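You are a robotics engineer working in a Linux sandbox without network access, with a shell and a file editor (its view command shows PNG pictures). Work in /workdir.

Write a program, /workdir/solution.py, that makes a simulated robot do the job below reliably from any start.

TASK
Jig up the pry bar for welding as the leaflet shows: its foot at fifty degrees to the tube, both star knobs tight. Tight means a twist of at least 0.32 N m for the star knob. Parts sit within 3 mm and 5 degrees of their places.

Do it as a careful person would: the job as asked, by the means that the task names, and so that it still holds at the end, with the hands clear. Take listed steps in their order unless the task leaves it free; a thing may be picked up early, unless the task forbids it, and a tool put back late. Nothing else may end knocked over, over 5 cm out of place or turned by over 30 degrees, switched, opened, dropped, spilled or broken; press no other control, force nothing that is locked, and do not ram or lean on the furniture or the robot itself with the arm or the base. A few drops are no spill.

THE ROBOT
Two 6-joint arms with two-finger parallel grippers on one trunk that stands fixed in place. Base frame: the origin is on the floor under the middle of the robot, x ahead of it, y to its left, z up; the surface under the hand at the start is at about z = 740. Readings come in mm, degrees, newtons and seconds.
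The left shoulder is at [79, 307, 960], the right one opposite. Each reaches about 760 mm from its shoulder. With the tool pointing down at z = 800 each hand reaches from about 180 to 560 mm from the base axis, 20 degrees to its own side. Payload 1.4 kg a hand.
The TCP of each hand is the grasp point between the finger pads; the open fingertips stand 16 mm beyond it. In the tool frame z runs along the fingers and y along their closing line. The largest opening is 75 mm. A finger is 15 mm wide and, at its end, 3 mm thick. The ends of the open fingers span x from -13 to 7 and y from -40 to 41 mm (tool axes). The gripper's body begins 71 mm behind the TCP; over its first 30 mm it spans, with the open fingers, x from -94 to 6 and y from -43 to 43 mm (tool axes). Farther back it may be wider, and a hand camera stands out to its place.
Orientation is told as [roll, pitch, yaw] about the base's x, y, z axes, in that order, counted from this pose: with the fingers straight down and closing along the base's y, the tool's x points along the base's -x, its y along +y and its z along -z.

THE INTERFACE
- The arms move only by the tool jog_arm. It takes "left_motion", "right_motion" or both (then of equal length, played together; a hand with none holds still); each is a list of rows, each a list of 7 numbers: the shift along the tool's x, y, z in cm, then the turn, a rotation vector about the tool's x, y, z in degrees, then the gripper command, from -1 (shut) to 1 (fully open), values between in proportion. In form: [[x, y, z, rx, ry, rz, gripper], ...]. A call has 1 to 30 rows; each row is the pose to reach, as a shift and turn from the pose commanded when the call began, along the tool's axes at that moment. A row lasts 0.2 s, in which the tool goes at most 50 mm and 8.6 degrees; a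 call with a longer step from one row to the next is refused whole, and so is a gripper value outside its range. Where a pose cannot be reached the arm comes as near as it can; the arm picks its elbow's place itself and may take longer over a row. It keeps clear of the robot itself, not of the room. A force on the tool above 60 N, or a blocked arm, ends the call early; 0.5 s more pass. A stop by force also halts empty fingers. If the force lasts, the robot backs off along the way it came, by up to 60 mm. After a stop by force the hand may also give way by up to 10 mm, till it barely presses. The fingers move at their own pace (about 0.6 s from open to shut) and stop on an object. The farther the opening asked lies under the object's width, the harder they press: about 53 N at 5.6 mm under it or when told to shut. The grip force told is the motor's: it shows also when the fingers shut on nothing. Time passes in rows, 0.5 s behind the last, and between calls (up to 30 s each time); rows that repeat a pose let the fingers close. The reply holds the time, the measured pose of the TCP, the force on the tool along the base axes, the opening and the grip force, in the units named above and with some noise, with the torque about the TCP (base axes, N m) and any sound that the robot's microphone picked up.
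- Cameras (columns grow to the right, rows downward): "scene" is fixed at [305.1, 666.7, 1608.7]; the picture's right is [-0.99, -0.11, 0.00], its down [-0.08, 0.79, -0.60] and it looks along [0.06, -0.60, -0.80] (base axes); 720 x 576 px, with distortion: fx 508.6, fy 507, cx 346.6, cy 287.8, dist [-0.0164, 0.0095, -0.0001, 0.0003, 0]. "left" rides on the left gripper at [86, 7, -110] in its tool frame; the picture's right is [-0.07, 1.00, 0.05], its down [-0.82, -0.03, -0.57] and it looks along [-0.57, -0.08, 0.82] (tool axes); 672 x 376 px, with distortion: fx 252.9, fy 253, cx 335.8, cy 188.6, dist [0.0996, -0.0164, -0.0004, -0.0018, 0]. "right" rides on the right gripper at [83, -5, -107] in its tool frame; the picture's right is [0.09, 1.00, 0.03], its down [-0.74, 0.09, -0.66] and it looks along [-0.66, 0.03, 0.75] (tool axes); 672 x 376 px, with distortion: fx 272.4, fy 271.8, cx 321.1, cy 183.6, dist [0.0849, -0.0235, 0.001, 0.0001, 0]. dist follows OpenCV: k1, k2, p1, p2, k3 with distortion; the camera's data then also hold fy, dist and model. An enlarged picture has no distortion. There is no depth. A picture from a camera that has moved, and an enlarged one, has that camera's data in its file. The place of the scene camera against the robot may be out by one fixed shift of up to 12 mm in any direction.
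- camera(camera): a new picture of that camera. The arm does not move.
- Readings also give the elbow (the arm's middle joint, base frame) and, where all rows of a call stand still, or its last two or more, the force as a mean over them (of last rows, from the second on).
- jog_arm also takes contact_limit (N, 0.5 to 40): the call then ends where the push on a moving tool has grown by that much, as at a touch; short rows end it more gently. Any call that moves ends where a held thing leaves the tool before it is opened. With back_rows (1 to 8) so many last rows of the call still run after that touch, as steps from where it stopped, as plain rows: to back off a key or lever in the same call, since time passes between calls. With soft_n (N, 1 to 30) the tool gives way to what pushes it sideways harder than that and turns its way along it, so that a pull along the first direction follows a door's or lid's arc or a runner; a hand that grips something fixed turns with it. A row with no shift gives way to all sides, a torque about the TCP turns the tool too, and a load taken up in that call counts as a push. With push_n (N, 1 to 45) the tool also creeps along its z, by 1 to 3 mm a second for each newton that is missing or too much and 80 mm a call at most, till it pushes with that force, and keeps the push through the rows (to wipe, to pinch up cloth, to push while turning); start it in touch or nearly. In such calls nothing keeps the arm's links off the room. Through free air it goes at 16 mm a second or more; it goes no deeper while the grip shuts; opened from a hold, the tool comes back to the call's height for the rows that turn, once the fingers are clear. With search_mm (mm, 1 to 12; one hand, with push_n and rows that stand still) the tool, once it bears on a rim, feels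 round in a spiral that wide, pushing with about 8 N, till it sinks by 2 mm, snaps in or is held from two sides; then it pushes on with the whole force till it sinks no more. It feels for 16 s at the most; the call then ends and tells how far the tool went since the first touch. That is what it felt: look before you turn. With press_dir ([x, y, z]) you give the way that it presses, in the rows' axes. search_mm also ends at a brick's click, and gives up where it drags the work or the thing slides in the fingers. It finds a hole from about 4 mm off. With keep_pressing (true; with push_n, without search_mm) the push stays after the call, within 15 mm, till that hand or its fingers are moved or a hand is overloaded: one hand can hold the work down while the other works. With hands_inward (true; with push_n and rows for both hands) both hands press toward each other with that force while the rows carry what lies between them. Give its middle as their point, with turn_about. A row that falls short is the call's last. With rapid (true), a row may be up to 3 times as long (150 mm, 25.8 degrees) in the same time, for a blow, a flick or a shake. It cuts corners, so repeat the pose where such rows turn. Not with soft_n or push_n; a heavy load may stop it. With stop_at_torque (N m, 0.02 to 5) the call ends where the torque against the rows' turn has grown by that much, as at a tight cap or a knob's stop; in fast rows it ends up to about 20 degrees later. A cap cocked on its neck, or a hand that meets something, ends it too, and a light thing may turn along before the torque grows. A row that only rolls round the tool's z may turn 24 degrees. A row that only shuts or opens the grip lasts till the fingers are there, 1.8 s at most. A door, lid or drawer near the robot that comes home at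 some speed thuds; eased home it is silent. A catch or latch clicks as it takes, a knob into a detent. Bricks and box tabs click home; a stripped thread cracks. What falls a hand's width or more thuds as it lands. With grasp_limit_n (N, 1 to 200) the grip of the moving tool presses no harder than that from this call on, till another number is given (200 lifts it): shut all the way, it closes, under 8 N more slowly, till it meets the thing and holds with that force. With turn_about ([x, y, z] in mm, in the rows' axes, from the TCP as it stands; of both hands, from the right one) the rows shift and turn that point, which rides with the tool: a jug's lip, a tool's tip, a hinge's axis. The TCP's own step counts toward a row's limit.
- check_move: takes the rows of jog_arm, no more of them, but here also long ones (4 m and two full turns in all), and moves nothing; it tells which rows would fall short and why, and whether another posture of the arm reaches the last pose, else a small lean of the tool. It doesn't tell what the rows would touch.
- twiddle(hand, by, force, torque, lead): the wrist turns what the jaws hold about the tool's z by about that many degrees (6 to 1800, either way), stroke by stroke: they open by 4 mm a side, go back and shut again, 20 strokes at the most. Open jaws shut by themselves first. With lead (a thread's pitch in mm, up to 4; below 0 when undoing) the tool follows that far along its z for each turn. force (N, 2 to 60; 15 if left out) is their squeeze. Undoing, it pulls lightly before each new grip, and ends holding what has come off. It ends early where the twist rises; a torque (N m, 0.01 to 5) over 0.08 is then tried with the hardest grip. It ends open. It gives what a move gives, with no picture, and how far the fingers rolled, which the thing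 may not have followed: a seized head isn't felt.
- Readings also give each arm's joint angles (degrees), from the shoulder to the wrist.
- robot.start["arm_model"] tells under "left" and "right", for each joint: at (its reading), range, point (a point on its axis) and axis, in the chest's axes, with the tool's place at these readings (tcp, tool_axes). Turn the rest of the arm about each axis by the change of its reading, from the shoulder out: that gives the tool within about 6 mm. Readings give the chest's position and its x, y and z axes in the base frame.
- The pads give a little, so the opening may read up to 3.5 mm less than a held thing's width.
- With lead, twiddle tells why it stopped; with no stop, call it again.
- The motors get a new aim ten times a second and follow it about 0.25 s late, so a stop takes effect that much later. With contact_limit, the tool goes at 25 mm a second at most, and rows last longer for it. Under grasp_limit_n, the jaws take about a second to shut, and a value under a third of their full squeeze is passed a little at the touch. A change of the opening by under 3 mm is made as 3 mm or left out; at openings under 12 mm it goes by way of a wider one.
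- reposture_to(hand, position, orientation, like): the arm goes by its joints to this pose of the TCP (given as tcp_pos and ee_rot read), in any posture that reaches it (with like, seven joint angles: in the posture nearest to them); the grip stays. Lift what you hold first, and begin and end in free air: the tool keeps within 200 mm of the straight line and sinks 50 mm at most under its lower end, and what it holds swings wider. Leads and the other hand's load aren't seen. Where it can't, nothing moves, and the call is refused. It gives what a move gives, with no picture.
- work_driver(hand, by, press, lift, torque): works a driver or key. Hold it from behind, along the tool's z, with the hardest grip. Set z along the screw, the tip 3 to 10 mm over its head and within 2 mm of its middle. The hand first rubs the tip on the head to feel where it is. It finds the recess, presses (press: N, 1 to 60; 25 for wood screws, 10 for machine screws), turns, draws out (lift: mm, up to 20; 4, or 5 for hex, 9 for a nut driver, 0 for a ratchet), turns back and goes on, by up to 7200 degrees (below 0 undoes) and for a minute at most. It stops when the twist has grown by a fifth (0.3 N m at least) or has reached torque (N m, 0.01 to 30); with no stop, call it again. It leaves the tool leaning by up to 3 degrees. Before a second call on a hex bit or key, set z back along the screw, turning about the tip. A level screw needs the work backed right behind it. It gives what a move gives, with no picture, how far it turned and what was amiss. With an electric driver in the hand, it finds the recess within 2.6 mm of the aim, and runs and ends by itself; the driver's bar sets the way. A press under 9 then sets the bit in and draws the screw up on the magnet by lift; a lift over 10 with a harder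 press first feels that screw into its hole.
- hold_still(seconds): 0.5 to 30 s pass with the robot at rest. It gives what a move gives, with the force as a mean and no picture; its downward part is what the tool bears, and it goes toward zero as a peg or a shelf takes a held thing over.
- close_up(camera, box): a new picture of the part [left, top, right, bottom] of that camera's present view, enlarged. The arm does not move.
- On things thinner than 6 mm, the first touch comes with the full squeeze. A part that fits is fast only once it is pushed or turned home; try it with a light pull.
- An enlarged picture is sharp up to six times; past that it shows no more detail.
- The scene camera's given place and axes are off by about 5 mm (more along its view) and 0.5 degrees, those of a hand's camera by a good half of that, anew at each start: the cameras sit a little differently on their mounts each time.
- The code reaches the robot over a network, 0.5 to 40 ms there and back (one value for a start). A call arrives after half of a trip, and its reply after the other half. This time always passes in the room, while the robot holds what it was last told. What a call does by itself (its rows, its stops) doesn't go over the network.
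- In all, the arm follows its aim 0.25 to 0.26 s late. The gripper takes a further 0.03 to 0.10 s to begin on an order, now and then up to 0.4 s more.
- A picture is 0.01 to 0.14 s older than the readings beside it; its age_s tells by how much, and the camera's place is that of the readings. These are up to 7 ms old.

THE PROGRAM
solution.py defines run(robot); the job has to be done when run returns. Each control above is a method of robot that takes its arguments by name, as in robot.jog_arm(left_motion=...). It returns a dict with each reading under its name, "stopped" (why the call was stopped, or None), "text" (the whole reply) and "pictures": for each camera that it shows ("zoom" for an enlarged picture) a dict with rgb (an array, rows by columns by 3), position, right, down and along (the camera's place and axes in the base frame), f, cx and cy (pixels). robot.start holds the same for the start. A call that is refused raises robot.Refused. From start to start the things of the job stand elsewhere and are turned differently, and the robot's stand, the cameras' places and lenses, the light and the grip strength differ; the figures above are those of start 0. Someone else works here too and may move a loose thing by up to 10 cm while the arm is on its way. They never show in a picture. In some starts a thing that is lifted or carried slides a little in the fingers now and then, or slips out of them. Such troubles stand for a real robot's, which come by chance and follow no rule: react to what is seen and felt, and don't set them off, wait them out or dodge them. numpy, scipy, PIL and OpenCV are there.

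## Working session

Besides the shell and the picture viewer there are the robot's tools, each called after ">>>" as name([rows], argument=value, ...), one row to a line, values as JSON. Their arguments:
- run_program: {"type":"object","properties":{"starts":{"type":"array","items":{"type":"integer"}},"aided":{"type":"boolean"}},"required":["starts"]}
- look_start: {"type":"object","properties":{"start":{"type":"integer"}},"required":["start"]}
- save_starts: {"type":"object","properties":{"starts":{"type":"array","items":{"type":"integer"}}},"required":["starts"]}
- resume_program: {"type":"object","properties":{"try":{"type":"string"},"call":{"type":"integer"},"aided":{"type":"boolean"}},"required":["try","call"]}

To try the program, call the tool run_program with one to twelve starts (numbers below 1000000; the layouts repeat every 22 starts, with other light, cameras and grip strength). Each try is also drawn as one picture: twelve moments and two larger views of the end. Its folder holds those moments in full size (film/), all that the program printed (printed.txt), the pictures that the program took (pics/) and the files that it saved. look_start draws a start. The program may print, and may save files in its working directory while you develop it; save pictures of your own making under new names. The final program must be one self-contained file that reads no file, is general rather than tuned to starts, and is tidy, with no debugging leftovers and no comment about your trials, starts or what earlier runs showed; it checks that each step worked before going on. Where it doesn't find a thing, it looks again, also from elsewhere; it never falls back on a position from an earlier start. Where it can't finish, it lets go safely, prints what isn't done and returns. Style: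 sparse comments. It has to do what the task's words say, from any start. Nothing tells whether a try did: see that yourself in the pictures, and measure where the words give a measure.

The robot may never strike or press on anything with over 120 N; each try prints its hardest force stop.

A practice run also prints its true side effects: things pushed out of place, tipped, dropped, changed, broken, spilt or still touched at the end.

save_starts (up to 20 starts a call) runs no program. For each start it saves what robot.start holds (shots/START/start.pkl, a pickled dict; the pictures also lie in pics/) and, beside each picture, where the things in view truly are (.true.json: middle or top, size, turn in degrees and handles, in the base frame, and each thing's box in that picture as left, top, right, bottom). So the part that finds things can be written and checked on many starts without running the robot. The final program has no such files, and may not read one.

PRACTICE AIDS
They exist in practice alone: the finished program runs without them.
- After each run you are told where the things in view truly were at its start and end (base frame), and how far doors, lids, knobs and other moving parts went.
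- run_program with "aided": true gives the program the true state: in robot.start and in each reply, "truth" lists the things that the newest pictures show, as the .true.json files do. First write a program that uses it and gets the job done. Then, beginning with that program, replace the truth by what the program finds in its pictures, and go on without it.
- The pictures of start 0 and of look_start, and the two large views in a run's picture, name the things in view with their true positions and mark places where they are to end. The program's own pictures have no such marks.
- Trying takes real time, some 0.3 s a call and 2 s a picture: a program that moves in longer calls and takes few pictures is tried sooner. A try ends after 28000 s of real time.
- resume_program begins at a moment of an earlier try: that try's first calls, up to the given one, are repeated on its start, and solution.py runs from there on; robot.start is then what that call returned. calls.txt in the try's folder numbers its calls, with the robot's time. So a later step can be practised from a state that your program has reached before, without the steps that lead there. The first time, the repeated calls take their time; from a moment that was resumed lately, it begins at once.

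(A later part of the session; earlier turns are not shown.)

```bash
cd /workdir && cat src/a_geom.py src/b_shapes.py
```

```text
import collections
import contextlib
import functools
import itertools
import operator

import cv2
import numpy as np
from scipy import ndimage
from scipy.linalg import block_diag
from scipy.spatial import ConvexHull, cKDTree
from scipy.spatial.transform import Rotation

X, Y, Z = np.eye(3)


# ---------------------------------------------------------------- geometry

def unit(v):
    v = np.asarray(v, float)
    return v / np.maximum(np.linalg.norm(v, axis=-1, keepdims=True), 1e-12)


def norm(v):
    return np.linalg.norm(v, axis=-1)


def rot(vector_deg):
    vectors = np.array(vector_deg, float)
    return Rotation.from_rotvec(vectors.reshape(-1, 3), degrees=True).as_matrix().reshape(vectors.shape + (3,))


def rotvec(matrix):
    matrices = matrix[..., :3, :3]
    return Rotation.from_matrix(matrices.reshape(-1, 3, 3)).as_rotvec(degrees=True).reshape(matrices.shape[:-1])


def pose(p=(0, 0, 0), R=np.eye(3)):
    p, R = np.asarray(p, float), np.asarray(R, float)
    T = np.zeros(np.broadcast_shapes(p.shape[:-1], R.shape[:-2]) + (4, 4))
    T[..., :3, :3], T[..., :3, 3], T[..., 3, 3] = R, p, 1
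    return T


def inv(T):
    Rt = np.swapaxes(T[..., :3, :3], -1, -2)
    return pose(-(Rt @ T[..., :3, 3:])[..., 0], Rt)


def apply(T, points):
    points = np.asarray(points, float)
    if T.ndim == 2:
        return points @ T[:3, :3].T + T[:3, 3]
    return points @ np.swapaxes(T[..., :3, :3], -1, -2) + T[..., None, :3, 3]


def shifted(T, shift):
    return pose(T[..., :3, 3] + shift, T[..., :3, :3])


def turned(T, vector_deg, about):
    return pose(about) @ pose(R=rot(vector_deg)) @ pose(-np.asarray(about, float)) @ T


def spin(angle):
    return pose(R=rot(np.multiply.outer(angle, Z)))


def blend(A, B, t):
    t = np.asarray(t, float)[..., None]
    return pose(A[:3, 3] + t * (B[:3, 3] - A[:3, 3]), A[:3, :3] @ rot(t * rotvec(inv(A) @ B)))


def gap(A, B):
    """Distance and angle between two poses."""
    return norm(A[..., :3, 3] - B[..., :3, 3]), norm(rotvec(inv(A) @ B))


def angle_between(a, b):
    return np.degrees(np.arccos(np.clip((unit(a) * unit(b)).sum(-1), -1, 1)))


def align(a, b):
    """Shortest turn, as a rotation vector, that takes direction a to b."""
    axis = np.cross(a, b)
    if norm(axis) < 1e-9:
        axis = np.cross(a, X if abs(unit(a)[0]) < 0.9 else Y)
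    return unit(axis) * angle_between(a, b)


def heading(v):
    return np.degrees(np.arctan2(v[..., 1], v[..., 0]))


def wrap(angle, period=360.0):
    return (angle + period / 2) % period - period / 2


def circle(radius, count=24, centre=(0, 0)):
    a = np.arange(count) * 2 * np.pi / count
    return np.c_[np.cos(a), np.sin(a)] * np.reshape(radius, (-1, 1)) + centre


def at_height(xy, z=0.0):
    xy = np.asarray(xy, float)
    return np.concatenate([xy, np.full(xy.shape[:-1] + (1,), float(z))], -1)


# -------------------------------------------------------------- kinematics

SHOULDER, UPPER_ARM, FOREARM, FOREARM_BEND, WRIST = 20.0, 264.0, 252.24, 13.76, 74.0
TOOL = np.array([44.0, 0.0, 166.3])
LOW = np.array([-148.0, -88, 2, -88, -88, -118])
HIGH = np.array([148.0, 118, 175, 88, 88, 118])


def link_frames(base, q):
    """Frames of the six joints and the tool for joint angles in this file's convention."""
    q = np.asarray(q, float)
    bend = np.radians(FOREARM_BEND)
    chain = [(base, Z), (SHOULDER * X, Y), (UPPER_ARM * Z, Y),
             (FOREARM * np.array([-np.sin(bend), 0, np.cos(bend)]), Y), (WRIST * Z, X), (0 * Z, Z)]
    T, frames = np.eye(4), []
    for i, (offset, axis) in enumerate(chain):
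        T = T @ pose(offset, rot(q[..., i, None] * axis))
        frames.append(T)
    return frames + [T @ pose(TOOL)]


def forward(base, q):
    return link_frames(base, q)[-1]


def nudge(q, shift):
    """The small change of the joints that shifts the tool without turning it."""
    *joints, tool = link_frames(0 * X, q)
    axes = [frame[..., :3, :3] @ axis for frame, axis in zip(joints, (Z, Y, Y, Y, X, Z))]
    moves = np.stack([np.cross(axis, (tool - frame)[..., :3, 3]) for frame, axis in zip(joints, axes)], -2)
    J = np.concatenate([moves, 1000 * np.stack(axes, -2)], -1)
    return np.degrees(np.linalg.solve(J @ np.swapaxes(J, -1, -2) + 100 * np.eye(6), (moves @ shift)[..., None])[..., 0])


def inverse(base, T):
    """Joint angles for tool poses, and their least distance from a joint's end in degrees."""
    R = T[..., :3, :3]
    w = T[..., :3, 3] - R @ TOOL - base
    pan = np.arctan2(w[..., 1], w[..., 0])
    out = np.stack([np.cos(pan), np.sin(pan), 0 * pan], -1)
    side = np.cross(Z, out)
    pitch = np.arctan2((R[..., 2] * out).sum(-1), R[..., 2, 2]) % (2 * np.pi)
    swing = -np.arcsin(np.clip((R[..., 2] * side).sum(-1), -1, 1))
    roll = np.arctan2((R[..., 0] * side).sum(-1), (R[..., 1] * side).sum(-1))
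    r = norm(w[..., :2]) - SHOULDER - WRIST * np.sin(pitch)
    h = w[..., 2] - WRIST * np.cos(pitch)
    cosine = (r * r + h * h - UPPER_ARM ** 2 - FOREARM ** 2) / (2 * UPPER_ARM * FOREARM)
    fold = np.arccos(np.clip(cosine, -1, 1))
    lift = np.arctan2(r, h) - np.arctan2(FOREARM * np.sin(fold), UPPER_ARM + FOREARM * np.cos(fold))
    elbow = fold + np.radians(FOREARM_BEND)
    q = np.degrees(np.stack([pan, lift, elbow, pitch - lift - elbow, swing, roll], -1))
    spare = UPPER_ARM + FOREARM - np.hypot(r, h)
    return q, np.minimum(np.minimum(q - LOW, HIGH - q).min(-1), spare / 2)


# ------------------------------------------------------------------ shapes

class Body:
    """A union of convex solids, each given as its corners and its face planes."""

    def __init__(self, solids=()):
        self.solids = list(solids)
        self.low = np.array([c.min(0) for c, _ in self.solids]).reshape(-1, 3)
        self.high = np.array([c.max(0) for c, _ in self.solids]).reshape(-1, 3)

    @staticmethod
    def of(*clouds):
        hulls = [ConvexHull(cloud) for cloud in clouds]
        return Body((h.points[h.vertices], np.unique(h.equations.round(6), axis=0)) for h in hulls)

    def __add__(self, other):
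        return Body(self.solids + other.solids)

    def moved(self, T):
        back = inv(T)
        return Body((apply(T, corners), planes @ back) for corners, planes in self.solids)

    def skin(self, step):
        """Points spread over the surface, the corners first."""
        clouds = [corners for corners, _ in self.solids]
        for corners, _ in self.solids:
            for triangle in corners[ConvexHull(corners).simplices]:
                count = int(2 * norm(triangle - np.roll(triangle, 1, 0)).max() / step) + 1
                i, j = np.triu_indices(count + 1)
                clouds.append(np.c_[i, j - i, count - j] / count @ triangle)
        points = np.vstack(clouds)
        points = points[self.distance(points, 1) > -0.3]
        tree, free = cKDTree(points), np.ones(len(points), bool)
        for i, point in enumerate(points):
            if free[i]:
                free[tree.query_ball_point(point, 0.8 * step)] = False
                free[i] = True
        return points[free]

    def between(self, a, b, radius):
        """The solids that come near the line from a to b."""
        line = a + np.linspace(0, 1, 60)[:, None, None] ** 2 * (b - a)
        near = norm(line - np.clip(line, self.low, self.high)).min(0) < radius
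        return Body(s for s, keep in zip(self.solids, near) if keep)

    def distance(self, points, limit=40.0):
        """Distance of each point from the body, below zero inside it, told up to the limit."""
        flat = np.reshape(points, (-1, 3))
        result = np.full(len(flat), float(limit))
        if self.solids:
            close = np.flatnonzero(flat[:, 2] < self.high[:, 2].max() + limit)
            x, y, z = np.ascontiguousarray(flat[close].T)
            for (_, planes), low, high in zip(self.solids, self.low - limit, self.high + limit):
                i = np.flatnonzero((y > low[1]) & (y < high[1]))
                i = close[i[(x[i] > low[0]) & (x[i] < high[0]) & (z[i] > low[2]) & (z[i] < high[2])]]
                if len(i):
                    result[i] = np.minimum(result[i], (planes[:, :3] @ flat[i].T + planes[:, 3:]).max(0))
        return result.reshape(np.shape(points)[:-1])

    def span(self, points, way):
        """Where lines through the points first enter the body and last leave it."""
        first, last = np.full(points.shape[:-1], 999.0), np.full(points.shape[:-1], -999.0)
        for _, planes in self.solids:
            rate = planes[:, :3] @ way + 1e-7
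            t = -(points @ planes[:, :3].T + planes[:, 3]) / rate
            enter, leave = t[..., rate < 0].max(-1), t[..., rate > 0].min(-1)
            met = enter < leave
            first[met], last[met] = np.minimum(first, enter)[met], np.maximum(last, leave)[met]
        return first, last

    def hides(self, points, eye, shrink=0.15):
        if not self.solids or not len(points):
            return np.zeros(len(points), bool)
        planes = np.concatenate([p for _, p in self.solids])
        first = np.cumsum([0] + [len(p) for _, p in self.solids[:-1]])
        a = planes[:, :3] @ points.T + planes[:, 3:] + shrink
        rate = a - (planes[:, :3] @ eye + planes[:, 3] + shrink)[:, None]
        t = a / np.where(np.abs(rate) < 1e-9, -1e-9, rate)
        enter = np.maximum.reduceat(np.where(rate > 1e-9, t, 0), first)
        leave = np.minimum.reduceat(np.where(rate > 1e-9, 1, t), first)
        return (np.maximum(enter, 0) < np.minimum(leave, 1)).any(0)


def prism(outline, z0, z1):
    return np.vstack([at_height(outline, z0), at_height(outline, z1)])


def box(xs, ys, zs):
    return np.array(list(itertools.product(xs, ys, zs)), float)


def lathe(profile, centre=(0, 0), count=28):
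    return np.vstack([at_height(circle(r, count, centre), z) for r, z in profile])


def rod(a, b, radius):
    a, b = np.asarray(a, float), np.asarray(b, float)
    return apply(pose(a, rot(align(Z, b - a))), prism(circle(radius * 1.08, 8), 0, norm(b - a)))


def bore(radius, z0, z1, centre=(0, 0)):
    return [(at_height(circle(radius, 20, centre), z), facing) for z, facing in ((z0, -Z), (z1, Z))]


def rounded_box(xs, ys, radius):
    """The outline of a rectangle with round corners."""
    arcs = loop(circle(radius, 16))[4 * np.arange(4)[:, None] + np.arange(5)]
    inner = np.array([xs, ys], float) + (radius, -radius)
    return (arcs + np.c_[inner[0, [1, 0, 0, 1]], inner[1, [1, 1, 0, 0]]][:, None]).reshape(-1, 2)


def along(path, step):
    """Points along a polyline, with the line's direction and the length that each stands for."""
    path, rows = np.asarray(path, float), []
    for a, b in zip(path, path[1:]):
        count = max(1, round(norm(b - a) / step))
        rows += [(a + (i + 0.5) / count * (b - a), unit(b - a), norm(b - a) / count) for i in range(count)]
    return [np.array(column) for column in zip(*rows)]


def loop(outline):
    return np.vstack([outline, outline[:1]])


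def spread_on_sphere(count):
    z, a = np.linspace(-1, 1, 2 * count + 1)[1::2], np.arange(count) * np.pi * (3 - 5 ** 0.5)
    return np.c_[np.sqrt(1 - z * z) * np.cos(a), np.sqrt(1 - z * z) * np.sin(a), z]


LOOKS = spread_on_sphere(200)


class Shape:
    """A thing's solids, and the edges by which a camera knows it."""

    def __init__(self, painted, plain=(), holes=(), scale=1.0, step=2.5, smooth=0.9):
        painted, plain = [c * scale for c in painted], [c * scale for c in plain]
        self.paint = Body.of(*painted)
        self.body = self.paint + Body.of(*plain)
        self.corners = np.vstack([c for c, _ in self.body.solids])
        self.centre = (self.paint.low.min(0) + self.paint.high.max(0)) / 2
        self.radius = norm(self.corners - self.centre).max()
        self.mouths = [rim.mean(0) * scale for rim, _ in holes]
        edges = []
        for k, cloud in enumerate(painted + plain):
            hull = ConvexHull(cloud)
            normals = hull.equations[:, :3]
            for (i, corner), j in np.ndenumerate(hull.neighbors):
                if i < j and normals[i] @ normals[j] < 0.9999:
                    ends = cloud[np.delete(hull.simplices[i], corner)]
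                    edges += [(*row, normals[i], normals[j], k < len(painted)) for row in zip(*along(ends, step))]
        P, D, _, N, _, _ = (np.array(column) for column in zip(*edges))
        probes = circle(0.2, 144)[1::2] @ np.stack([N, np.cross(D, N)], 1) + P[:, None]
        buried = (self.body.distance(probes, 1) < 0).sum(1)
        edges = [e for e, count in zip(edges, buried) if count not in (36, 72)]
        for rim, facing in holes:
            edges += [(*row, facing, facing, True) for row in zip(*along(loop(rim * scale), step))]
        self.points, self.tangents, self.lengths, self.left, self.right, self.tinted = (
            np.array(column) for column in zip(*edges))
        fold = (self.left * self.right).sum(1)
        self.rounded = (fold > smooth) & (fold < 0.9999)

    def skin(self):
        return self.body.skin(max(4.0, self.radius / 18))

    def filling(self):
        """Points inside the painted solids, and points just outside them."""
        cloud = np.random.default_rng(0).uniform(self.corners.min(0) - 8, self.corners.max(0) + 8, (20000, 3))
        depth = self.paint.distance(cloud, 10)
        return cloud[depth < -1], cloud[(depth > 3) & (depth < 7)]

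    def aspects(self):
        """For each way of looking: some edge points, their directions, the outward ways, and the edges' length."""
        table = []
        for way in LOOKS:
            i, outward = self.visible(self.centre + (300 + 2 * self.radius) * way)
            lengths = np.cumsum(self.lengths[i] * norm(np.cross(self.tangents[i], way)))
            k = np.searchsorted(lengths, (np.arange(48) + 0.5) / 48 * lengths[-1])
            table.append((self.points[i[k]], self.tangents[i[k]], outward[k] * self.tinted[i[k], None], lengths[-1]))
        return [np.float32(column) for column in zip(*table)]

    def signature(self, poses):
        """Numbers, in mm, that are alike for poses in which the thing looks alike."""
        mean = np.average(self.points, 0, self.lengths)
        spread = np.cov(self.points.T, aweights=self.lengths)
        skew = ((self.points - mean) * (norm(self.points - mean) ** 2 * self.lengths)[:, None]).sum(0)
        skew *= 10 / max(norm(skew), 50 * self.lengths.sum())
        R = poses[:, :3, :3]
        axes = (R @ spread @ np.swapaxes(R, 1, 2)).reshape(-1, 9) / np.sqrt(spread.trace())
        return np.c_[apply(poses, [self.centre])[:, 0], R @ skew, 1.5 * axes]

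    def rests(self):
        """The poses in which the thing can lie on a level top at the origin, and the tilt that each survives."""
        weight = self.filling[0].mean(0)
        planes = np.unique(ConvexHull(self.corners).equations.round(5), axis=0)
        heights = -(planes[:, :3] @ weight + planes[:, 3])
        cosines = planes[:, :3] @ planes[:, :3].T
        room = (heights - heights[:, None] * cosines) / np.sqrt(np.maximum(1 - cosines ** 2, 1e-9))
        tilts = np.degrees(np.arctan2(np.where(cosines > 0.9999, 99, room).min(1), heights))
        return [(pose(Z * height, rot(align(plane[:3], -Z))) @ pose(-weight), tilt)
                for plane, height, tilt in zip(planes, heights, tilts) if tilt > 0]

    def visible(self, eye):
        """The edge points seen from the eye, and for those on the outline the outward direction."""
        ray = eye - self.points
        left, right = (self.left * ray).sum(1) > 0, (self.right * ray).sum(1) > 0
        i = np.flatnonzero((left != right) | (left & ~self.rounded))
        i = i[~self.body.hides(self.points[i], eye)]
        outward = unit(np.cross(self.tangents[i], ray[i]))
        outward *= np.sign((outward * (self.left[i] + self.right[i])).sum(1, keepdims=True))
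        outline = left[i] != right[i]
        beyond = self.points[i] + outward - unit(ray[i]) * 2 * self.radius
        outline[outline] = ~self.paint.hides(beyond[outline], eye)
        return i, outward * outline[:, None]


# The jig at its drawn size, in mm. The origin is the middle of the plate's top, the lettering at +y.
PLATE_TOP, STUD_TOP = 26.5, 58.0
PIN_HOLES = [(-182.8, -48), (87.7, -89.2), (154.45, -33.9)]
SADDLE_HOLES = [(-125, -48), (-35, -48)]
CHILL_HOLE = (30, -48)
BLOCK_HOLES = [(86, 4), (120, 16)]
SPARE_HOLES = [(-175, 60), (30, 60), (170, -75)]
HEEL_HOLES = [(-125, 30), (-35, 30)]
STUDS = [(-125, -6), (-35, -6)]
HOLES = at_height(PIN_HOLES + SADDLE_HOLES + [CHILL_HOLE] + BLOCK_HOLES + SPARE_HOLES + HEEL_HOLES)

SQUARE = np.array([(-1.0, -1), (1, -1), (1, 1), (-1, 1)])
BLOCK_OUTLINE = np.array([(-12.0, -16), (51.8, -16), (78.2, 15.4), (-12, 25)])
FOOT_OUTLINE = np.array([(4.0, 0), (0, -4), (0, -16), (8, -24), (38, -24), (125.8, -2.9), (125.8, 0)])


def plate_marks():
    """Points, directions and widths of the lines painted on the plate."""
    rings = [(c, 12.2) for c in PIN_HOLES] + [(CHILL_HOLE, 11.7)] + [(c, 10.7) for c in BLOCK_HOLES]
    lines = [(loop(circle(r / np.cos(np.pi / 20), 20, c)), 2.0) for c, r in rings]
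    lines += [([(121, -28), (-172, -28), (-172, -68), (88, -68)], 1.2), ([(87.7, -73), (166.7, 21.2)], 1.2),
              ([(168, 17.6), (129.6, -59.7), (109.8, -83.6), (100, -84.3)], 1.2)]
    lines += [([(x, 76.5), (x, 88)], 2.3) for x in (-138.4, -127.4, -101.7, -78.7, -53.6, -1.1, 10.5, 47, 84.3)]
    lines += [([(x, y), (x + 6, y)], 1.9) for x in (12.3, 48.8) for y in (77.6, 82.4, 86.9)]
    sampled = [along(at_height(path), 3.5) for path, _ in lines]
    P, D = np.vstack([s[0] for s in sampled]), np.vstack([s[1] for s in sampled])
    widths = np.concatenate([np.full(len(s[0]), width) for s, (_, width) in zip(sampled, lines)])
    on_plate = P[:, 1] > -98
    return P[on_plate], D[on_plate], widths[on_plate]


MARK_POINTS, MARK_TANGENTS, MARK_WIDTHS = plate_marks()


def plate_shape(scale):
    studs = [prism(circle(4, 16, c), 0, STUD_TOP) for c in STUDS]
    return Shape([box((-200, 200), (-100, 100), (-PLATE_TOP, 0))], studs, scale=scale, step=8)


def part_shapes(scale):
    def peg(radius, length, centre=(0, 0)):
        return lathe([(radius, 0), (radius, 1.2 - length), (radius - 1.2, -length)], centre, 20)

    def tube_ends(section):
        return np.c_[np.full(len(section), -202), section], np.c_[78 + 0.839 * section[:, 0], section]

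    wall = np.array([(x, y, z) for x in (-14, 14) for y, z in ((20.5, 0), (28, 0), (28, 28), (23, 28), (20.5, 24.2))])
    arc = np.radians([-30, -15, -10, -5, 0, 5, 10, 15, 30])
    lobe = np.c_[np.cos(arc), np.sin(arc)] * (17.8 + 2.18 * np.cos(6 * arc))[:, None]
    star = [apply(spin(a), prism(np.vstack([lobe, -lobe]), 8, 20.75)) for a in (0, 60, 120)]
    mouths = list(zip(tube_ends(SQUARE * (18.2, 8.4) + (0, 10)), (-X, unit((1, -0.839, 0)))))
    return {
        "pin": Shape([lathe([(9.3, 0), (10, 0.7), (10, 31.2), (9.4, 31.8)])], [peg(6, 13)], scale=scale),
        "chill": Shape([prism(circle(16, 32), 0, 14.7)], [peg(6, 12)], scale=scale),
        "saddle": Shape([box((-14, 14), (-28, 28), (0, 15)), wall, wall * (1, -1, 1)],
                        [np.vstack([at_height(7 * SQUARE), at_height(6.5 * SQUARE, -12)])], scale=scale),
        "block": Shape([prism(BLOCK_OUTLINE, 0, 26)], [peg(6, 12), peg(6, 12, (34, 12))], scale=scale, step=3),
        "tube": Shape([np.vstack(tube_ends(SQUARE * (19.8, 9.6) + (0, 10)))], (), bore(10.5, 0.4, 19.6) + mouths,
                      scale, 4),
        "sleeve": Shape([prism(circle(10.05, 28), 0, 34)], (), bore(7.35, 0, 34), scale),
        "foot": Shape([prism(FOOT_OUTLINE, 0, 43.8)], (), bore(7.5, 0, 43.8, (21, -12)), scale, 3),
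        "strap": Shape([prism(rounded_box((-11, 11), (-54, 44), 2), 35, 44.8), box((-11, 11), (28, 44), (0, 35))],
                       [peg(4, 7, (0, 36))], bore(4.9, 35, 44.8), scale, 3),
        "knob": Shape(star, [prism(circle(9.65, 24), 0, 8)], bore(4.35, 0, 20.75), scale, smooth=0.3),
    }


def jig_board_shape(scale):
    rims = [circle(7.6, 12, c) for c in ((-125, 70), (-125, 15), (-125, -40), (-47, -18), (-35, -52))]
    rims += [8 * SQUARE + (x, 65) for x in (-45, 45)]
    return Shape([box((-160, 160), (-105, 105), (0, 18))], [box((30, 46), (-100, 20), (18, 52.5))],
                 [(at_height(rim, 18), Z) for rim in rims], scale, 6)


def bar_board_shape(stretch=1.0):
    rails = [box((x - 8, x + 8), (19, 93), (12, 24)) for x in (-108, 108)]
    return Shape([box((-160, 160), (-105, 105), (0, 12))], rails, scale=stretch, step=6)


def leaflet_shape(scale=1.0):
    face = np.array([(x, y, z) for y in (-224, 224) for x, z in ((0, 0), (151, 283), (170, 0))])
    return Shape([face], scale=scale, step=12)


# The hand in its tool frame; a finger's y counts from the face of its pad.
TIP = 15.2
FINGER_TIP = box((-6.5, 5.9), (0, 2.9), [TIP])
FINGER_KNEE = np.array([(6, 0.3, -12), (6, 7.7, -12), (-30, 0.8, -12), (-30, 7.7, -12)])
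FINGER_ROOT = np.array([(6, 3, -51), (6, 23.9, -51), (-70, 5, -51), (-70, 22, -51)])
FINGER = [np.vstack([FINGER_TIP, FINGER_KNEE]), np.vstack([FINGER_KNEE, FINGER_ROOT]),
          np.vstack([box((-94, 6), (5, 24), (-64, -51)), box([-57], (5, 19), [-39])])]
FINGERS = [Body.of(*[cloud * (1, side, 1) for cloud in FINGER]) for side in (1, -1)]
PALM = Body.of(box((-94, 6), (-43, 43), (-86, -59)))
MOTOR = Body.of(rod((-44, 0, -86), (-44, 0, -195), 30))
LINKS = [Body.of(rod((0, 0, -100), (0, 0, 35), 48)),
         Body.of(box((-35, 35), (-45, 45), (-35, 299))),
         Body.of(box((-92, -28), (-35, 35), (-20, 277)), box((-92, 35), (-45, 45), (-35, 70))),
         Body.of(box((-100, 32), (-35, 35), (20, 108)))]
TRUNK = Body.of(box((-70, 165), (-422, 422), (815, 862)), rod((0, 0, 0), (0, 0, 820), 90),
                rod((-32, 0, 860), (-32, 0, 1560), 26), box((-90, 40), (-110, 110), (1540, 1680)))


def jaws(width):
    return FINGERS[0].moved(pose(Y * width / 2)) + FINGERS[1].moved(pose(-Y * width / 2)) + PALM


def finger_shape(width):
    """The outline of both fingers as the hand's camera sees it."""
    shape = Shape([(cloud + Y * width / 2) * (1, side, 1) for cloud in FINGER[:2] for side in (1, -1)], step=1.2)
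    shape.rounded[:] = True
    shape.lengths *= np.where(shape.points[:, 2] > 15, 4, shape.points[:, 2] > -36)
    return shape
```

```bash
cd /workdir && cat src/c_vision.py
```

```text
# ------------------------------------------------------------------ vision

EDGE_BLEED = 0.15


def camera_pose(picture):
    axes = np.c_[picture["right"], picture["down"], picture["along"]]
    return pose(picture["position"], Rotation.from_matrix(axes).as_matrix())


def lookup(image, pixels, method=cv2.INTER_LINEAR):
    flat = np.reshape(pixels, (-1, 2)).astype(np.float32)
    grid = np.resize(flat, (len(flat) // 1024 + 1, 1024, 2))
    values = cv2.remap(image, grid, None, method).reshape((-1,) + image.shape[2:])
    return values[:len(flat)].reshape(np.shape(pixels)[:-1] + image.shape[2:])


class View:
    """An undistorted picture, the pose of its camera, and the robot's body at that moment."""

    def __init__(self, picture, T, robot_body, arm=None):
        self.rgb, self.T, self.robot_body = picture["rgb"], T, robot_body
        self.arm, self.q = arm, arm and arm.q
        self.f, self.middle = picture["f"], np.array([picture["cx"], picture["cy"]]) - 0.5
        self.size = np.array(self.rgb.shape[1::-1])

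    @property
    def eye(self):
        return self.T[:3, 3]

    @property
    def matrix(self):
        return np.array([(self.f, 0, self.middle[0]), (0, self.f, self.middle[1]), Z]) @ inv(self.T)[:3]

    def project(self, points):
        local = (points - self.eye) @ self.T[:3, :3]
        return local[..., :2] / np.maximum(local[..., 2:], 1) * self.f + self.middle

    def ground(self, pixels, height):
        rays = at_height((pixels - self.middle) / self.f, 1) @ self.T[:3, :3].T
        return self.eye + rays * (height - self.eye[2]) / np.minimum(rays[..., 2:], -1e-3)

    def inside(self, pixels, margin=2):
        return ((pixels >= margin) & (pixels < self.size - 1 - margin)).all(-1)

    def smooth(self, sigma):
        return cv2.GaussianBlur(self.rgb.astype(np.float32), (0, 0), sigma)

    def edges(self, points, tangents, reach, widths=None, colour=None, outward=None, tinted=None):
        """What the picture offers near model edges: the way across each, offsets along it in mm, and strengths."""
        pixels = self.project(points)
        across = unit(np.cross(tangents, points - self.eye))
        lengthwise = unit(self.project(points + 0.1 * tangents) - pixels)
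        normal = lengthwise[:, ::-1] * (1, -1)
        gain = ((self.project(points + 0.1 * across) - pixels) * normal).sum(1) * 10
        normal, gain = normal * np.sign(gain)[:, None], np.maximum(np.abs(gain), 1e-3)
        span = max(reach * np.median(gain), 2.5)
        blur = max(0.7, span / 14) if widths is None else 0.7
        steps = np.arange(-span, span + 0.01, 0.7 * blur)
        low, high = np.clip([pixels.min(0) - span - 12, pixels.max(0) + span + 14], 0, self.size).astype(int)
        image = cv2.GaussianBlur(self.rgb[low[1]:high[1], low[0]:high[0]].astype(np.float32), (0, 0), blur)
        line = (pixels - low)[:, None] + steps[:, None] * normal[:, None]

        def slope(at, direction):
            return lookup(image, at + blur * direction[:, None]) - lookup(image, at - blur * direction[:, None])

        if widths is None:
            response = norm(slope(line, normal))
            clean = np.maximum(response - 1.2 * norm(slope(line, lengthwise)), 0)
        else:
            half = (self.project(points + np.cross(Z, tangents) * widths[:, None] / 2) - pixels) * normal
            half = (np.maximum(np.abs(half.sum(1)), 1.2)[:, None] * normal)[:, None]
            rise, fall = slope(line - half, normal)[..., 0], -slope(line + half, normal)[..., 0]
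            clean = response = 1.7 * np.sqrt(np.maximum(rise, 0) * np.maximum(fall, 0))
        before, peak, after = response[:, :-2], response[:, 1:-1], response[:, 2:]
        clean, line = clean[:, 1:-1], line[:, 1:-1]
        floor = 4 + 0.06 * lookup(image, line).mean(-1)
        strength = clean ** 2 / (clean ** 2 + floor ** 2) * (peak >= before) * (peak > after)
        strength *= self.inside(line + low, 3)
        strength *= 0.7 + 0.3 * clean / np.maximum(clean.max(1, keepdims=True), 1e-6)
        fraction = np.clip(0.5 * (before - after) / np.minimum(before - 2 * peak + after, -1e-6), -1, 1)
        if colour:
            side = np.sign((outward * across).sum(1))
            out = (side[:, None] * normal * (1 + 1.5 * blur))[:, None]
            inner, outer = colour(lookup(image, line - out)), colour(lookup(image, line + out))
            suits = 0.2 + np.where(side[:, None], inner * (1 - 0.5 * outer), np.maximum(inner, outer))
            usual = np.percentile((suits * (strength > 0.3)).max(1)[tinted], 40) if tinted.any() else 0
            strength[tinted] *= np.minimum(suits[tinted] / max(usual, 0.2), 1)
        return across, (steps[1:-1] + 0.7 * blur * fraction) / gain[:, None], strength, 1 / gain


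class Thing:
    """A shape at a pose in the room."""

    def __init__(self, kind, shape, T):
        self.kind, self.shape, self.T, self.merit = kind, shape, T, 0.0

    @property
    def centre(self):
        return apply(self.T, self.shape.centre)

    @property
    def body(self):
        return self.shape.body.moved(self.T)

    def blot_edges(self, mask, view):
        shape = self.shape
        i, _ = shape.visible(apply(inv(self.T), view.eye))
        ends = shape.points[i, None] + (shape.tangents[i] * shape.lengths[i, None])[:, None] * [[-0.5], [0.5]]
        ends = view.project(apply(self.T, ends))
        width = int(3 + 3 * view.f / norm(self.centre - view.eye))
        cv2.polylines(mask, np.int32(ends[view.inside(ends, -20).all(1)].round()), False, 0, width)

    def paint_share(self, views, cover):
        """How much of what the pictures show in the thing's place has its colour."""
        if self.kind not in COLOURS:
            return 1.0
        points, shares = apply(self.T, self.shape.filling[0][:60]), [0.0]
        for view in views:
            pixels = view.project(points)
            seen = view.inside(pixels) & ~(cover + view.robot_body).hides(points, view.eye)
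            shares += list(COLOURS[self.kind](lookup(view.rgb, pixels))[seen])
        return np.mean(shares)

    def sight(self, view, T, cover, reach):
        shape = self.shape
        i, outward = shape.visible(apply(inv(T), view.eye))
        points = apply(T, shape.points[i] - outward * EDGE_BLEED * (self.kind != "finger"))
        tangents = shape.tangents[i] @ T[:3, :3].T
        lengths = shape.lengths[i] * norm(np.cross(tangents, unit(points - view.eye)))
        seen = view.inside(view.project(points), 4) & ~cover.hides(apply(self.T, shape.points[i]), view.eye)
        if seen.sum() < 3:
            return None
        offers = view.edges(points[seen], tangents[seen], reach, None, COLOURS.get(self.kind),
                            outward[seen] @ T[:3, :3].T, shape.tinted[i[seen]])
        return (points[seen], lengths[seen]) + offers


class Plate(Thing):
    """The jig plate, known by the lines painted on it."""

    def __init__(self, T, scale):
        super().__init__("plate", plate_shape(scale), T)
        self.scale = scale

    def at(self, xy, z=0.0, yaw=0.0):
        return self.T @ pose(at_height(xy, z) * self.scale) @ spin(yaw)

    def sight(self, view, T, cover, reach):
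        points, tangents = apply(T, MARK_POINTS * self.scale), MARK_TANGENTS @ T[:3, :3].T
        hidden = cover.hides(apply(self.T, MARK_POINTS * self.scale + Z), view.eye, -0.9)
        seen = view.inside(view.project(points), 4) & ~hidden
        if seen.sum() < 3:
            return None
        return (points[seen], np.full(seen.sum(), 3.5)) + view.edges(points[seen], tangents[seen], reach,
                                                                    MARK_WIDTHS[seen] * self.scale)


FLAT = np.diag([0.01, 0.01, 100, 1e4, 1e4, 0.1])


def information(spread):
    return spread if np.ndim(spread) == 2 else np.diag(np.repeat(spread, 3) ** -2.0)


class Fit:
    """The rigid motion of some things that lays their edges best onto the pictures.

    The spread (mm, degrees) or a full information matrix tells how far they may move,
    the slack how far each camera may be off, the doubt by what share their size may be off,
    and the reaches how far edges are sought in each round.
    """

    def __init__(self, things, views, others=Body(), spread=(5, 10), reaches=(4, 2, 1), slack=0.0, doubt=0.0):
        self.centre = centre = np.mean([thing.centre for thing in things], 0)
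        radius = max(norm(thing.centre - centre) + thing.shape.radius for thing in things)
        covers = [(others + view.robot_body).between(centre, view.eye, radius + 15) for view in views]
        prior = block_diag(information(spread), *[
            np.linalg.inv((loose ** 2 + 1e-4) * np.eye(3) + doubt ** 2 * np.outer(view.eye - centre, view.eye - centre))
            for view, loose in zip(views, np.broadcast_to(slack, len(views)))])
        x = np.zeros(len(prior))
        self.expected, self.found, normal = np.zeros(len(views)), np.zeros(len(views)), prior
        for reach in reaches:
            blocks = []
            for v, (view, cover) in enumerate(zip(views, covers)):
                motion = shifted(self.motion_of(x), x[6 + 3 * v:9 + 3 * v])
                for thing in things:
                    sight = thing.sight(view, motion @ thing.T, cover, reach)
                    if sight:
                        points, lengths, across = sight[:3]
                        J = np.zeros((len(points), len(x)))
                        J[:, :3] = J[:, 6 + 3 * v:9 + 3 * v] = across
                        J[:, 3:6] = np.radians(np.cross(points - apply(motion, centre), across))
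                        blocks.append((v, J, lengths, *sight[3:]))
            step = np.zeros(len(x))
            for share in (0.7, 0.45, 0.3, 0.2):
                normal, pull = prior.copy(), -prior @ x
                self.expected[:], self.found[:] = 0, 0
                for v, J, lengths, offsets, strength, pixel in blocks:
                    misses = offsets - (J @ step)[:, None]
                    merit = strength / (1 + (misses / (share * reach + 0.7 * pixel[:, None])) ** 2) ** 2
                    best = np.arange(len(J)), merit.argmax(1)
                    weight = merit[best] * lengths / 10 / ((0.3 * pixel) ** 2 + 0.1 ** 2)
                    normal += J.T @ (J * weight[:, None])
                    pull += J.T @ (weight * offsets[best])
                    self.expected[v] += lengths.sum()
                    self.found[v] += lengths @ (strength / (1 + (misses / (0.5 + 0.6 * pixel[:, None])) ** 4)).max(1)
                step = np.linalg.solve(normal, pull)
            x[3:6], step[3:6] = rotvec(rot(step[3:6]) @ rot(x[3:6])), 0
            x += step
        self.motion, self.shifts = self.motion_of(x), x[6:].reshape(-1, 3)
        self.T = self.motion @ things[0].T
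        self.covariance = np.linalg.inv(normal)[:6, :6]
        self.support = self.found.sum() / (self.expected.sum() + 10)

    def motion_of(self, x):
        return shifted(turned(np.eye(4), x[3:6], self.centre), x[:3])


def tint(*ramps):
    """How well a colour suits a thing: a product of ramps over log(red / green) and log(green / blue)."""
    def share(rgb):
        red, green, blue = np.moveaxis(np.log(rgb + np.float32(10)), -1, 0)
        return np.prod([np.clip((a * (red - green) + b * (green - blue) - start) / (full - start), 0, 1)
                        for a, b, start, full in ramps], 0)
    return share


def darkness(image, *windows):
    """How much darker each pixel is than its surroundings, in each of these windows at least."""
    light = np.log(functools.reduce(np.maximum, cv2.split(image)) + np.float32(10))
    return np.min([cv2.morphologyEx(light, cv2.MORPH_BLACKHAT, np.uint8(window)) for window in windows], 0)


def hollow(image):
    return np.clip(2 * darkness(image, np.ones((1, 25)), np.ones((25, 1)), np.eye(19), np.eye(19)[::-1]) - 0.6, 0, 1)


def dusky(image):
    return np.clip(4 * darkness(image, np.ones((45, 45))) - 0.4, 0, 1)


def blackish(rgb):
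    top = np.maximum(np.maximum(rgb[..., 0], rgb[..., 1]), rgb[..., 2])
    return tint((1, 1, 0.5, 0.25), (1, 1, -0.4, -0.2), (1, 0, -0.25, -0.12))(rgb) / (1 + (top / 150) ** 6)


COLOURS = {
    "finger": lambda rgb: 1 / (1 + (rgb.max(-1) / 80) ** 4),
    "pin": tint((1, -0.6, 0.25, 0.7)),
    "chill": tint((1, 0, 0.25, 0.6), (-0.35, 1, -0.05, 0.15)),
    "strap": tint((-1, 0, 0.0, 0.22), (0, 1, -0.05, 0.1)),
    "saddle": tint((-1, -1, 0.1, 0.4), (0, -1, -0.05, 0.08)),
    "block": tint((-0.7, 1, 0.35, 0.85)),
    "knob": blackish,
}


def edge_pixels(image, mask=1):
    """The pixels on edges, the weakest first, with the slope across each and its strength."""
    dx, dy = (cv2.Sobel(np.log(image + 25), -1, *order) * 1000 for order in ((1, 0), (0, 1)))
    rows, columns = np.nonzero(cv2.Canny(np.int16(dx), np.int16(dy), 90, 160, L2gradient=True) * mask)
    slopes = np.stack([dx[rows, columns], dy[rows, columns]], -1)
    slopes = slopes[np.arange(len(rows)), norm(slopes).argmax(1)]
    order = np.argsort(norm(slopes))
    return np.c_[columns, rows][order], slopes[order], (norm(slopes) / np.hypot(norm(slopes), 300))[order]


class Evidence:
    """What several pictures agree on in a box of space, cell by cell: colours, and level edges by direction."""

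    CELL, WAYS = 4.0, 12

    def __init__(self, views, low, high, cover):
        self.low = np.asarray(low, float)
        self.size = np.ceil((high - self.low) / self.CELL).astype(int) + 1
        self.heights = self.low[2] + self.CELL * np.arange(self.size[2])
        self.views, self.masks, self.polls, self.taken = views, [], {}, np.zeros(self.size[::-1], bool)
        for view in views:
            pixels = np.stack(np.meshgrid(*[(np.arange(n // 8) + 0.5) * n / (n // 8) for n in view.size]), -1)
            spots = view.ground(pixels, low[2]).reshape(-1, 3)
            hidden = (view.robot_body + cover).hides(spots, view.eye, -4) | (unit(view.eye - spots)[:, 2] < 0.45)
            self.masks.append(cv2.resize(np.uint8(~hidden).reshape(pixels.shape[:2]), tuple(view.size)))
        self.count = self.gather(np.float32(mask[::2, ::2]) for mask in self.masks) + 0.7
        self.unexplained = [mask.copy() for mask in self.masks]

    def explain(self, thing):
        """Leaves a known thing's space and edges out of further searches."""
        body = thing.body
        ranges = [np.arange(a - 4, b + 8, self.CELL) for a, b in zip(body.low.min(0), body.high.max(0))]
        cells = self.cells(np.stack(np.meshgrid(*ranges), -1)).ravel()
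        self.taken.put(cells[body.distance(self.middles(cells), 3) < 2], True)
        for view, mask in zip(self.views, self.unexplained):
            thing.blot_edges(mask, view)
        vars(self).pop("edges", None)

    def gather(self, half_size_images):
        total = np.zeros(self.size[::-1], np.float32)
        for view, image in zip(self.views, half_size_images):
            lens = view.matrix * [[1], [1], [2]]
            for layer, z in zip(total, self.heights):
                H = np.c_[lens[:, :2] * self.CELL, lens @ np.r_[self.low[:2], z, 1]]
                layer += cv2.warpPerspective(image, H, tuple(self.size[:2]), flags=cv2.WARP_INVERSE_MAP | 1)
        return total

    def votes(self, colour):
        if colour not in self.polls:
            images = (colour(cv2.pyrDown(view.rgb)) * mask[::2, ::2] for view, mask in zip(self.views, self.masks))
            self.polls[colour] = self.gather(np.float32(image) for image in images) / self.count
        return self.polls[colour]

    def edges(self):
        volume = np.zeros((self.WAYS, *self.size[::-1]), np.float16)
        for view, mask in zip(self.views, self.unexplained):
            pixels, slopes, strength = edge_pixels(view.smooth(1.1), mask)
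            spots = view.ground(pixels, self.heights[:, None, None])
            way = heading(view.ground(pixels + unit(slopes)[:, ::-1] * (1, -1), self.low[2]) - spots[0]) * self.WAYS / 180
            cells = self.cells(spots)
            for parity in (0, 1):
                nearest = np.round((way - parity) / 2).astype(int) * 2 + parity
                share = strength * np.minimum(1.6 * (1 - np.abs(way - nearest)), 1)
                volume.reshape(self.WAYS, -1)[nearest % self.WAYS, cells] += share
        for k, count in enumerate(self.count):
            layer = np.float32(volume[:, k]) / count
            layer[:, 0, 0] = 0
            for way, image in enumerate(layer):
                volume[way, k] = 1.5 * cv2.GaussianBlur(image, (3, 3), 0.65) - 2 * cv2.blur(image, (11, 11))
        return volume

    def cells(self, points):
        """The number of the cell that holds each point; zero outside the box."""
        x, y, z = np.moveaxis(((points - self.low) / self.CELL + 1.5).astype(np.int32) - 1, -1, 0)
        inside = (x >= 0) & (y >= 0) & (z >= 0) & (x < self.size[0]) & (y < self.size[1]) & (z < self.size[2])
        return ((z * self.size[1] + y) * self.size[0] + x) * inside

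    def middles(self, cells):
        return self.low + self.CELL * np.stack(np.unravel_index(cells, self.size[::-1])[::-1], 1)

    def blobs(self, colour, radius, wanted, count):
        """Places where most pictures show the colour and its surroundings do not."""
        votes, wide = self.votes(colour) ** 2, int(radius / 3) * 2 + 3
        contrast = ndimage.uniform_filter(votes * ~self.taken, 3) - 1.3 * ndimage.uniform_filter(votes, (3, wide, wide))
        contrast = ndimage.gaussian_filter(np.maximum(contrast, 0) ** 2, (1, radius / 16, radius / 16))
        cells = np.flatnonzero((contrast > 2e-4) & (contrast == ndimage.maximum_filter(contrast, 3)))
        spots = self.middles(cells[np.argsort(-contrast.take(cells))])
        spots = spots[wanted(spots)]
        return spots[distinct(spots, count, 0.7 * radius)]

    def level_poses(self, shape, rests, heights, wanted, count, rng):
        """Poses, resting between two heights, that lay the thing's level edges onto those of the pictures."""
        numbers = np.flatnonzero((self.edges > 0.1) & ~self.taken)
        ways, cells = np.divmod(numbers, self.size.prod())
        chance = np.float64(self.edges.take(numbers)) ** 3 * wanted(self.middles(cells))
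        if not chance.any():
            return []
        drawn = rng.choice(len(numbers), 150000, p=chance / chance.sum())
        rests = np.array(rests)[:, :3, :3]
        points, tangents = (np.array(column) for column in zip(*[self.level_edges(shape, R[2]) for R in rests]))
        face, index = rng.integers(len(rests), size=len(drawn)), rng.integers(points.shape[1], size=len(drawn))
        spots, anchors = self.middles(cells[drawn]), points[face, index]
        lowest = spots[:, 2] - (anchors * rests[face, 2]).sum(1) + (rests[:, 2] @ shape.corners.T).min(1)[face]
        keep = (lowest > heights[0]) & (lowest < heights[1])
        if not keep.any():
            return []
        yaw = (ways[drawn] + rng.uniform(-0.5, 0.5, len(drawn))) * 180 / self.WAYS + 180 * (np.arange(len(drawn)) % 2)
        yaw -= heading(tangents @ np.swapaxes(rests, 1, 2))[face, index]
        R = rot(yaw[keep, None] * Z) @ rests[face[keep]]

        def score(poses):
            up = (poses[:, 2, :3] @ rests[:, 2].T).argmax(1)
            way = np.round(heading(tangents[up] @ np.swapaxes(poses[:, :3, :3], 1, 2)) * self.WAYS / 180)
            places = self.cells(apply(poses, points[up])) + way.astype(int) % self.WAYS * self.size.prod()
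            sunk = self.taken.take(self.cells(apply(poses, shape.filling[0][:20]))).mean(1)
            return np.minimum(np.float32(self.edges.take(places)), 0.4).mean(1) - np.maximum(sunk - 0.15, 0)

        turn = min(200 / shape.radius, 5) * np.array([0.5, 0.5, 1])
        stages = [(300, 20, 4, 1.5 * turn), (150, 30, 3, turn), (60, 40, 2, turn), (count, 40, 1.2, 0.6 * turn)]
        return climb(score, pose(spots[keep] - (R @ anchors[keep, :, None])[..., 0], R), stages, rng, shape)[0]

    @staticmethod
    def level_edges(shape, up, count=70):
        points, tangents = (column[LOOKS @ up > 0.8].reshape(-1, 3) for column in shape.aspects[:2])
        level = np.random.default_rng(0).choice(np.flatnonzero(np.abs(tangents @ up) < 0.4), count)
        return points[level], tangents[level]


class Gallery:
    """Pictures of one place, brought to one scale and prepared to judge many poses of a thing at once."""

    WAYS = 8

    def __init__(self, kind, shape, centre, views, cover, leeway=25.0):
        self.shape, self.colour, self.sheets = shape, COLOURS.get(kind), []
        cell = 0.55 + shape.radius / 100
        self.size = size = 2 * int((1.15 * shape.radius + leeway) / cell)
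        for view in views:
            R = rot(align(view.T[:3, 2], centre - view.eye)) @ view.T[:3, :3]
            ticks = ((np.arange(20) + 0.5) / 20 - 0.5) * size * cell
            spots = (centre + at_height(np.stack(np.meshgrid(ticks, ticks), -1)) @ R.T).reshape(-1, 3)
            near = spots + unit(view.eye - spots) * min(shape.radius, 30)
            hidden = (cover + view.robot_body).between(centre, view.eye, size * cell).hides(near, view.eye, -2)
            free = np.float32(view.inside(view.project(spots), 6) & ~hidden).reshape(20, 20)
            corner = centre - (R[:, 0] + R[:, 1]) * size / 2 * cell
            H = view.matrix @ np.vstack([np.c_[R[:, :2] * cell / 2, corner], Z])
            image = cv2.pyrDown(cv2.warpPerspective(view.rgb, H, (2 * size, 2 * size), flags=cv2.WARP_INVERSE_MAP | 1,
                                                    borderMode=cv2.BORDER_REPLICATE))
            free = cv2.resize(free, (size, size))
            free[[0, -1]] = free[:, [0, -1]] = 0
            pixels, slopes, strength = edge_pixels(np.float32(image))
            layers = np.zeros((size, size, self.WAYS), np.float32)
            off = wrap((heading(slopes)[:, None] + 90) * self.WAYS / 180 - np.arange(self.WAYS), self.WAYS)
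            layers[pixels[:, 1], pixels[:, 0]] = strength[:, None] * np.clip(2 - 2 * np.abs(off), 0, 1)
            layers = 1.5 * cv2.GaussianBlur(layers, (0, 0), 1.0) + 3 * cv2.GaussianBlur(layers, (0, 0), 3.0)
            layers -= 0.1 + cv2.blur(layers.mean(2), (21, 21))[..., None]
            paint = cv2.GaussianBlur(np.float32(self.colour(image)), (0, 0), 1.5) if self.colour else None
            self.sheets.append((np.float32(inv(pose(view.eye, R))), np.float32(norm(centre - view.eye) / cell),
                                layers, paint, free))

    def score(self, poses):
        points, tangents, outward, lengths = self.shape.aspects
        total, weight = np.zeros(len(poses)), 0.5
        for to_camera, f, layers, paint, free in self.sheets:
            local = to_camera @ np.float32(poses)
            R, centres = local[:, :3, :3], apply(local, [self.shape.centre])
            look = ((centres @ R)[:, 0] @ LOOKS.T).argmin(1)
            x, y, z = np.moveaxis(R @ np.swapaxes(points[look], 1, 2) + local[:, :3, 3:], 1, 0)
            dx, dy, dz = np.moveaxis(R @ np.swapaxes(tangents[look], 1, 2), 1, 0)
            x, y = x / z, y / z

            def index(u, v):
                u, v = (np.clip(a + (self.size / 2 + 0.5), 0, self.size - 1).astype(np.int32) for a in (u, v))
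                return v * self.size + u

            way = (np.arctan2(dy - y * dz, dx - x * dz) * (self.WAYS / np.pi) + (self.WAYS + 0.5)).astype(np.int32)
            here = index(f * x, f * y)
            merit = layers.take(here * self.WAYS + way % self.WAYS)
            if self.colour:
                ox, oy, _ = np.moveaxis(R @ np.swapaxes(outward[look], 1, 2), 1, 0) * 2.5
                merit += paint.take(index(f * x - ox, f * y - oy)) - paint.take(index(f * x + ox, f * y + oy))
            total += (merit * free.take(here)).mean(1) * np.sqrt(lengths[look] / lengths.mean())
            weight += free[self.size // 4:-self.size // 4, self.size // 4:-self.size // 4].mean()
        return total / weight


def distinct(signatures, count, apart):
    """The first few rows that differ from each other."""
    left, chosen = np.arange(len(signatures)), []
    while len(left) and len(chosen) < count:
        chosen.append(left[0])
        left = left[norm(signatures[left] - signatures[left[0]]) > apart]
    return chosen


def climb(score, poses, stages, rng, shape=None):
    """Improves the best of many poses by ever smaller random steps; with a shape, keeps them varied."""
    values = np.concatenate([score(poses[i:i + 4000]) for i in range(0, len(poses), 4000)])
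    centre = shape.centre if shape else np.zeros(3)
    for keep, count, shift, turn in stages:
        poses = poses[np.argsort(-values)[:8 * keep]]
        poses = poses[distinct(shape.signature(poses), keep, 6 + shape.radius / 12)] if shape else poses[:keep]
        steps = rng.normal(size=(len(poses), count, 6)) * np.r_[np.broadcast_to(shift, 3), np.broadcast_to(turn, 3)]
        steps[:, 0] = 0
        R = rot(steps[..., 3:]) @ poses[:, None, :3, :3]
        tried = pose(apply(poses, [centre]) + steps[..., :3] - R @ centre, R)
        table = score(tried.reshape(-1, 4, 4)).reshape(len(poses), count)
        poses, values = tried[np.arange(len(poses)), table.argmax(1)], table.max(1)
    order = np.argsort(-values)
    return poses[order], values[order]


def dark_spots(view):
    return darkness(view.smooth(1.2), np.ones((25, 25))) > 0.6


def plate_guesses(view, height):
    """Poses of a plate of the drawn size that put two of its holes on two dark spots."""
    _, _, stats, middles = cv2.connectedComponentsWithStats(dark_spots(view).astype(np.uint8))
    spots = view.ground(middles, height)
    cell = norm(np.cross(view.ground(middles + (1, 0), height) - spots, view.ground(middles + (0, 1), height) - spots))
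    area = stats[:, 4] * cell
    spots = spots[(area > 40) & (area < 420) & (stats[:, 4] > 0.45 * stats[:, 2] * stats[:, 3])]
    guesses = [np.zeros((0, 4, 4))]
    for a, b in itertools.combinations(HOLES[[0, 2, 3, 5, 7, 8, 9, 10]], 2):
        ratio = norm(spots[:, None] - spots) / norm(b - a)
        i, j = np.nonzero((ratio > 0.86) & (ratio < 1.12))
        if norm(b - a) > 150 and len(i):
            R = spin(heading(spots[j] - spots[i]) - heading(b - a))[:, :3, :3]
            guesses.append(pose(view.eye + (spots[i] - view.eye) / ratio[i, j, None] - R @ a, R))
    return np.concatenate(guesses)


def seek_plate(view, guesses, scale, rng):
    def nearness(mask):
        near = np.exp(-cv2.distanceTransform((~mask).astype(np.uint8), cv2.DIST_L2, 3) / 4)
        return near - cv2.blur(near, (41, 41))

    lines = cv2.morphologyEx(view.smooth(0.7)[..., 0], cv2.MORPH_TOPHAT, np.ones((7, 7))) > 18
    cues = [(nearness(lines), MARK_POINTS[::6] * scale), (nearness(dark_spots(view)), HOLES * scale)]

    def score(poses):
        return sum(lookup(image, view.project(apply(poses, points))).mean(1) for image, points in cues)

    plate, fits = Plate(np.eye(4), scale), []
    for plate.T in climb(score, guesses, [(40, 60, 3, 1.5), (12, 100, 1.5, 0.8)], rng)[0][:5]:
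        fits.append(Fit([plate], [view], spread=(20, 5), reaches=(10, 6, 3, 1.5)))
    return max(fits, key=lambda fit: fit.found[0])


def seek_leaflet(view, plate_centre, rng):
    """The leaflet that leans behind the plate: a light border round much print."""
    light = np.log(view.smooth(1.0).min(2) + 10)
    ink = cv2.morphologyEx(light, cv2.MORPH_BLACKHAT, np.ones((13, 13)))
    paper = light + ink
    printed = np.minimum(cv2.blur(np.float32((ink > 0.45) & (paper > np.log(130))), (21, 21)) * 8, 1)
    light = cv2.blur(light, (3, 3))
    places = plate_centre + rng.normal((200, 30, 0), (70, 110, 0), (8000, 3))
    guesses, best = pose(places) @ spin(rng.uniform(-45, 45, len(places))), []
    for scale in (0.9, 0.96, 1.02, 1.08):
        def border(inset):
            up, side = 320 * scale - inset, 224 * scale - inset
            corners = [(up, side), (inset, side), (inset, -side), (up, -side)]
            return along(loop([a * unit((151, 0, 283)) + y * Y for a, y in corners]), 25)[0]

        inner = border(6)
        outer = inner + (inner - inner.mean(0)) * (0.11, 0.08, 0.11)
        page, beyond = np.vstack([border(50), border(110)]), border(-40)[::2]

        def score(poses):
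            a, b, c, d = (view.project(apply(poses, points)) for points in (inner, outer, page, beyond))
            step = np.tanh(3 * (lookup(light, a) - lookup(light, b))) * view.inside(b)
            return step.mean(1) + lookup(printed, c).mean(1) - 0.5 * lookup(printed, d).mean(1)

        poses, values = climb(score, guesses, [(40, 60, (12, 12, 0), (0, 0, 3)), (8, 100, (4, 4, 0), (0, 0, 1))], rng)
        best.append((values[0], scale, poses[0]))
    _, scale, T = max(best)
    return Thing("leaflet", leaflet_shape(scale), T)
```

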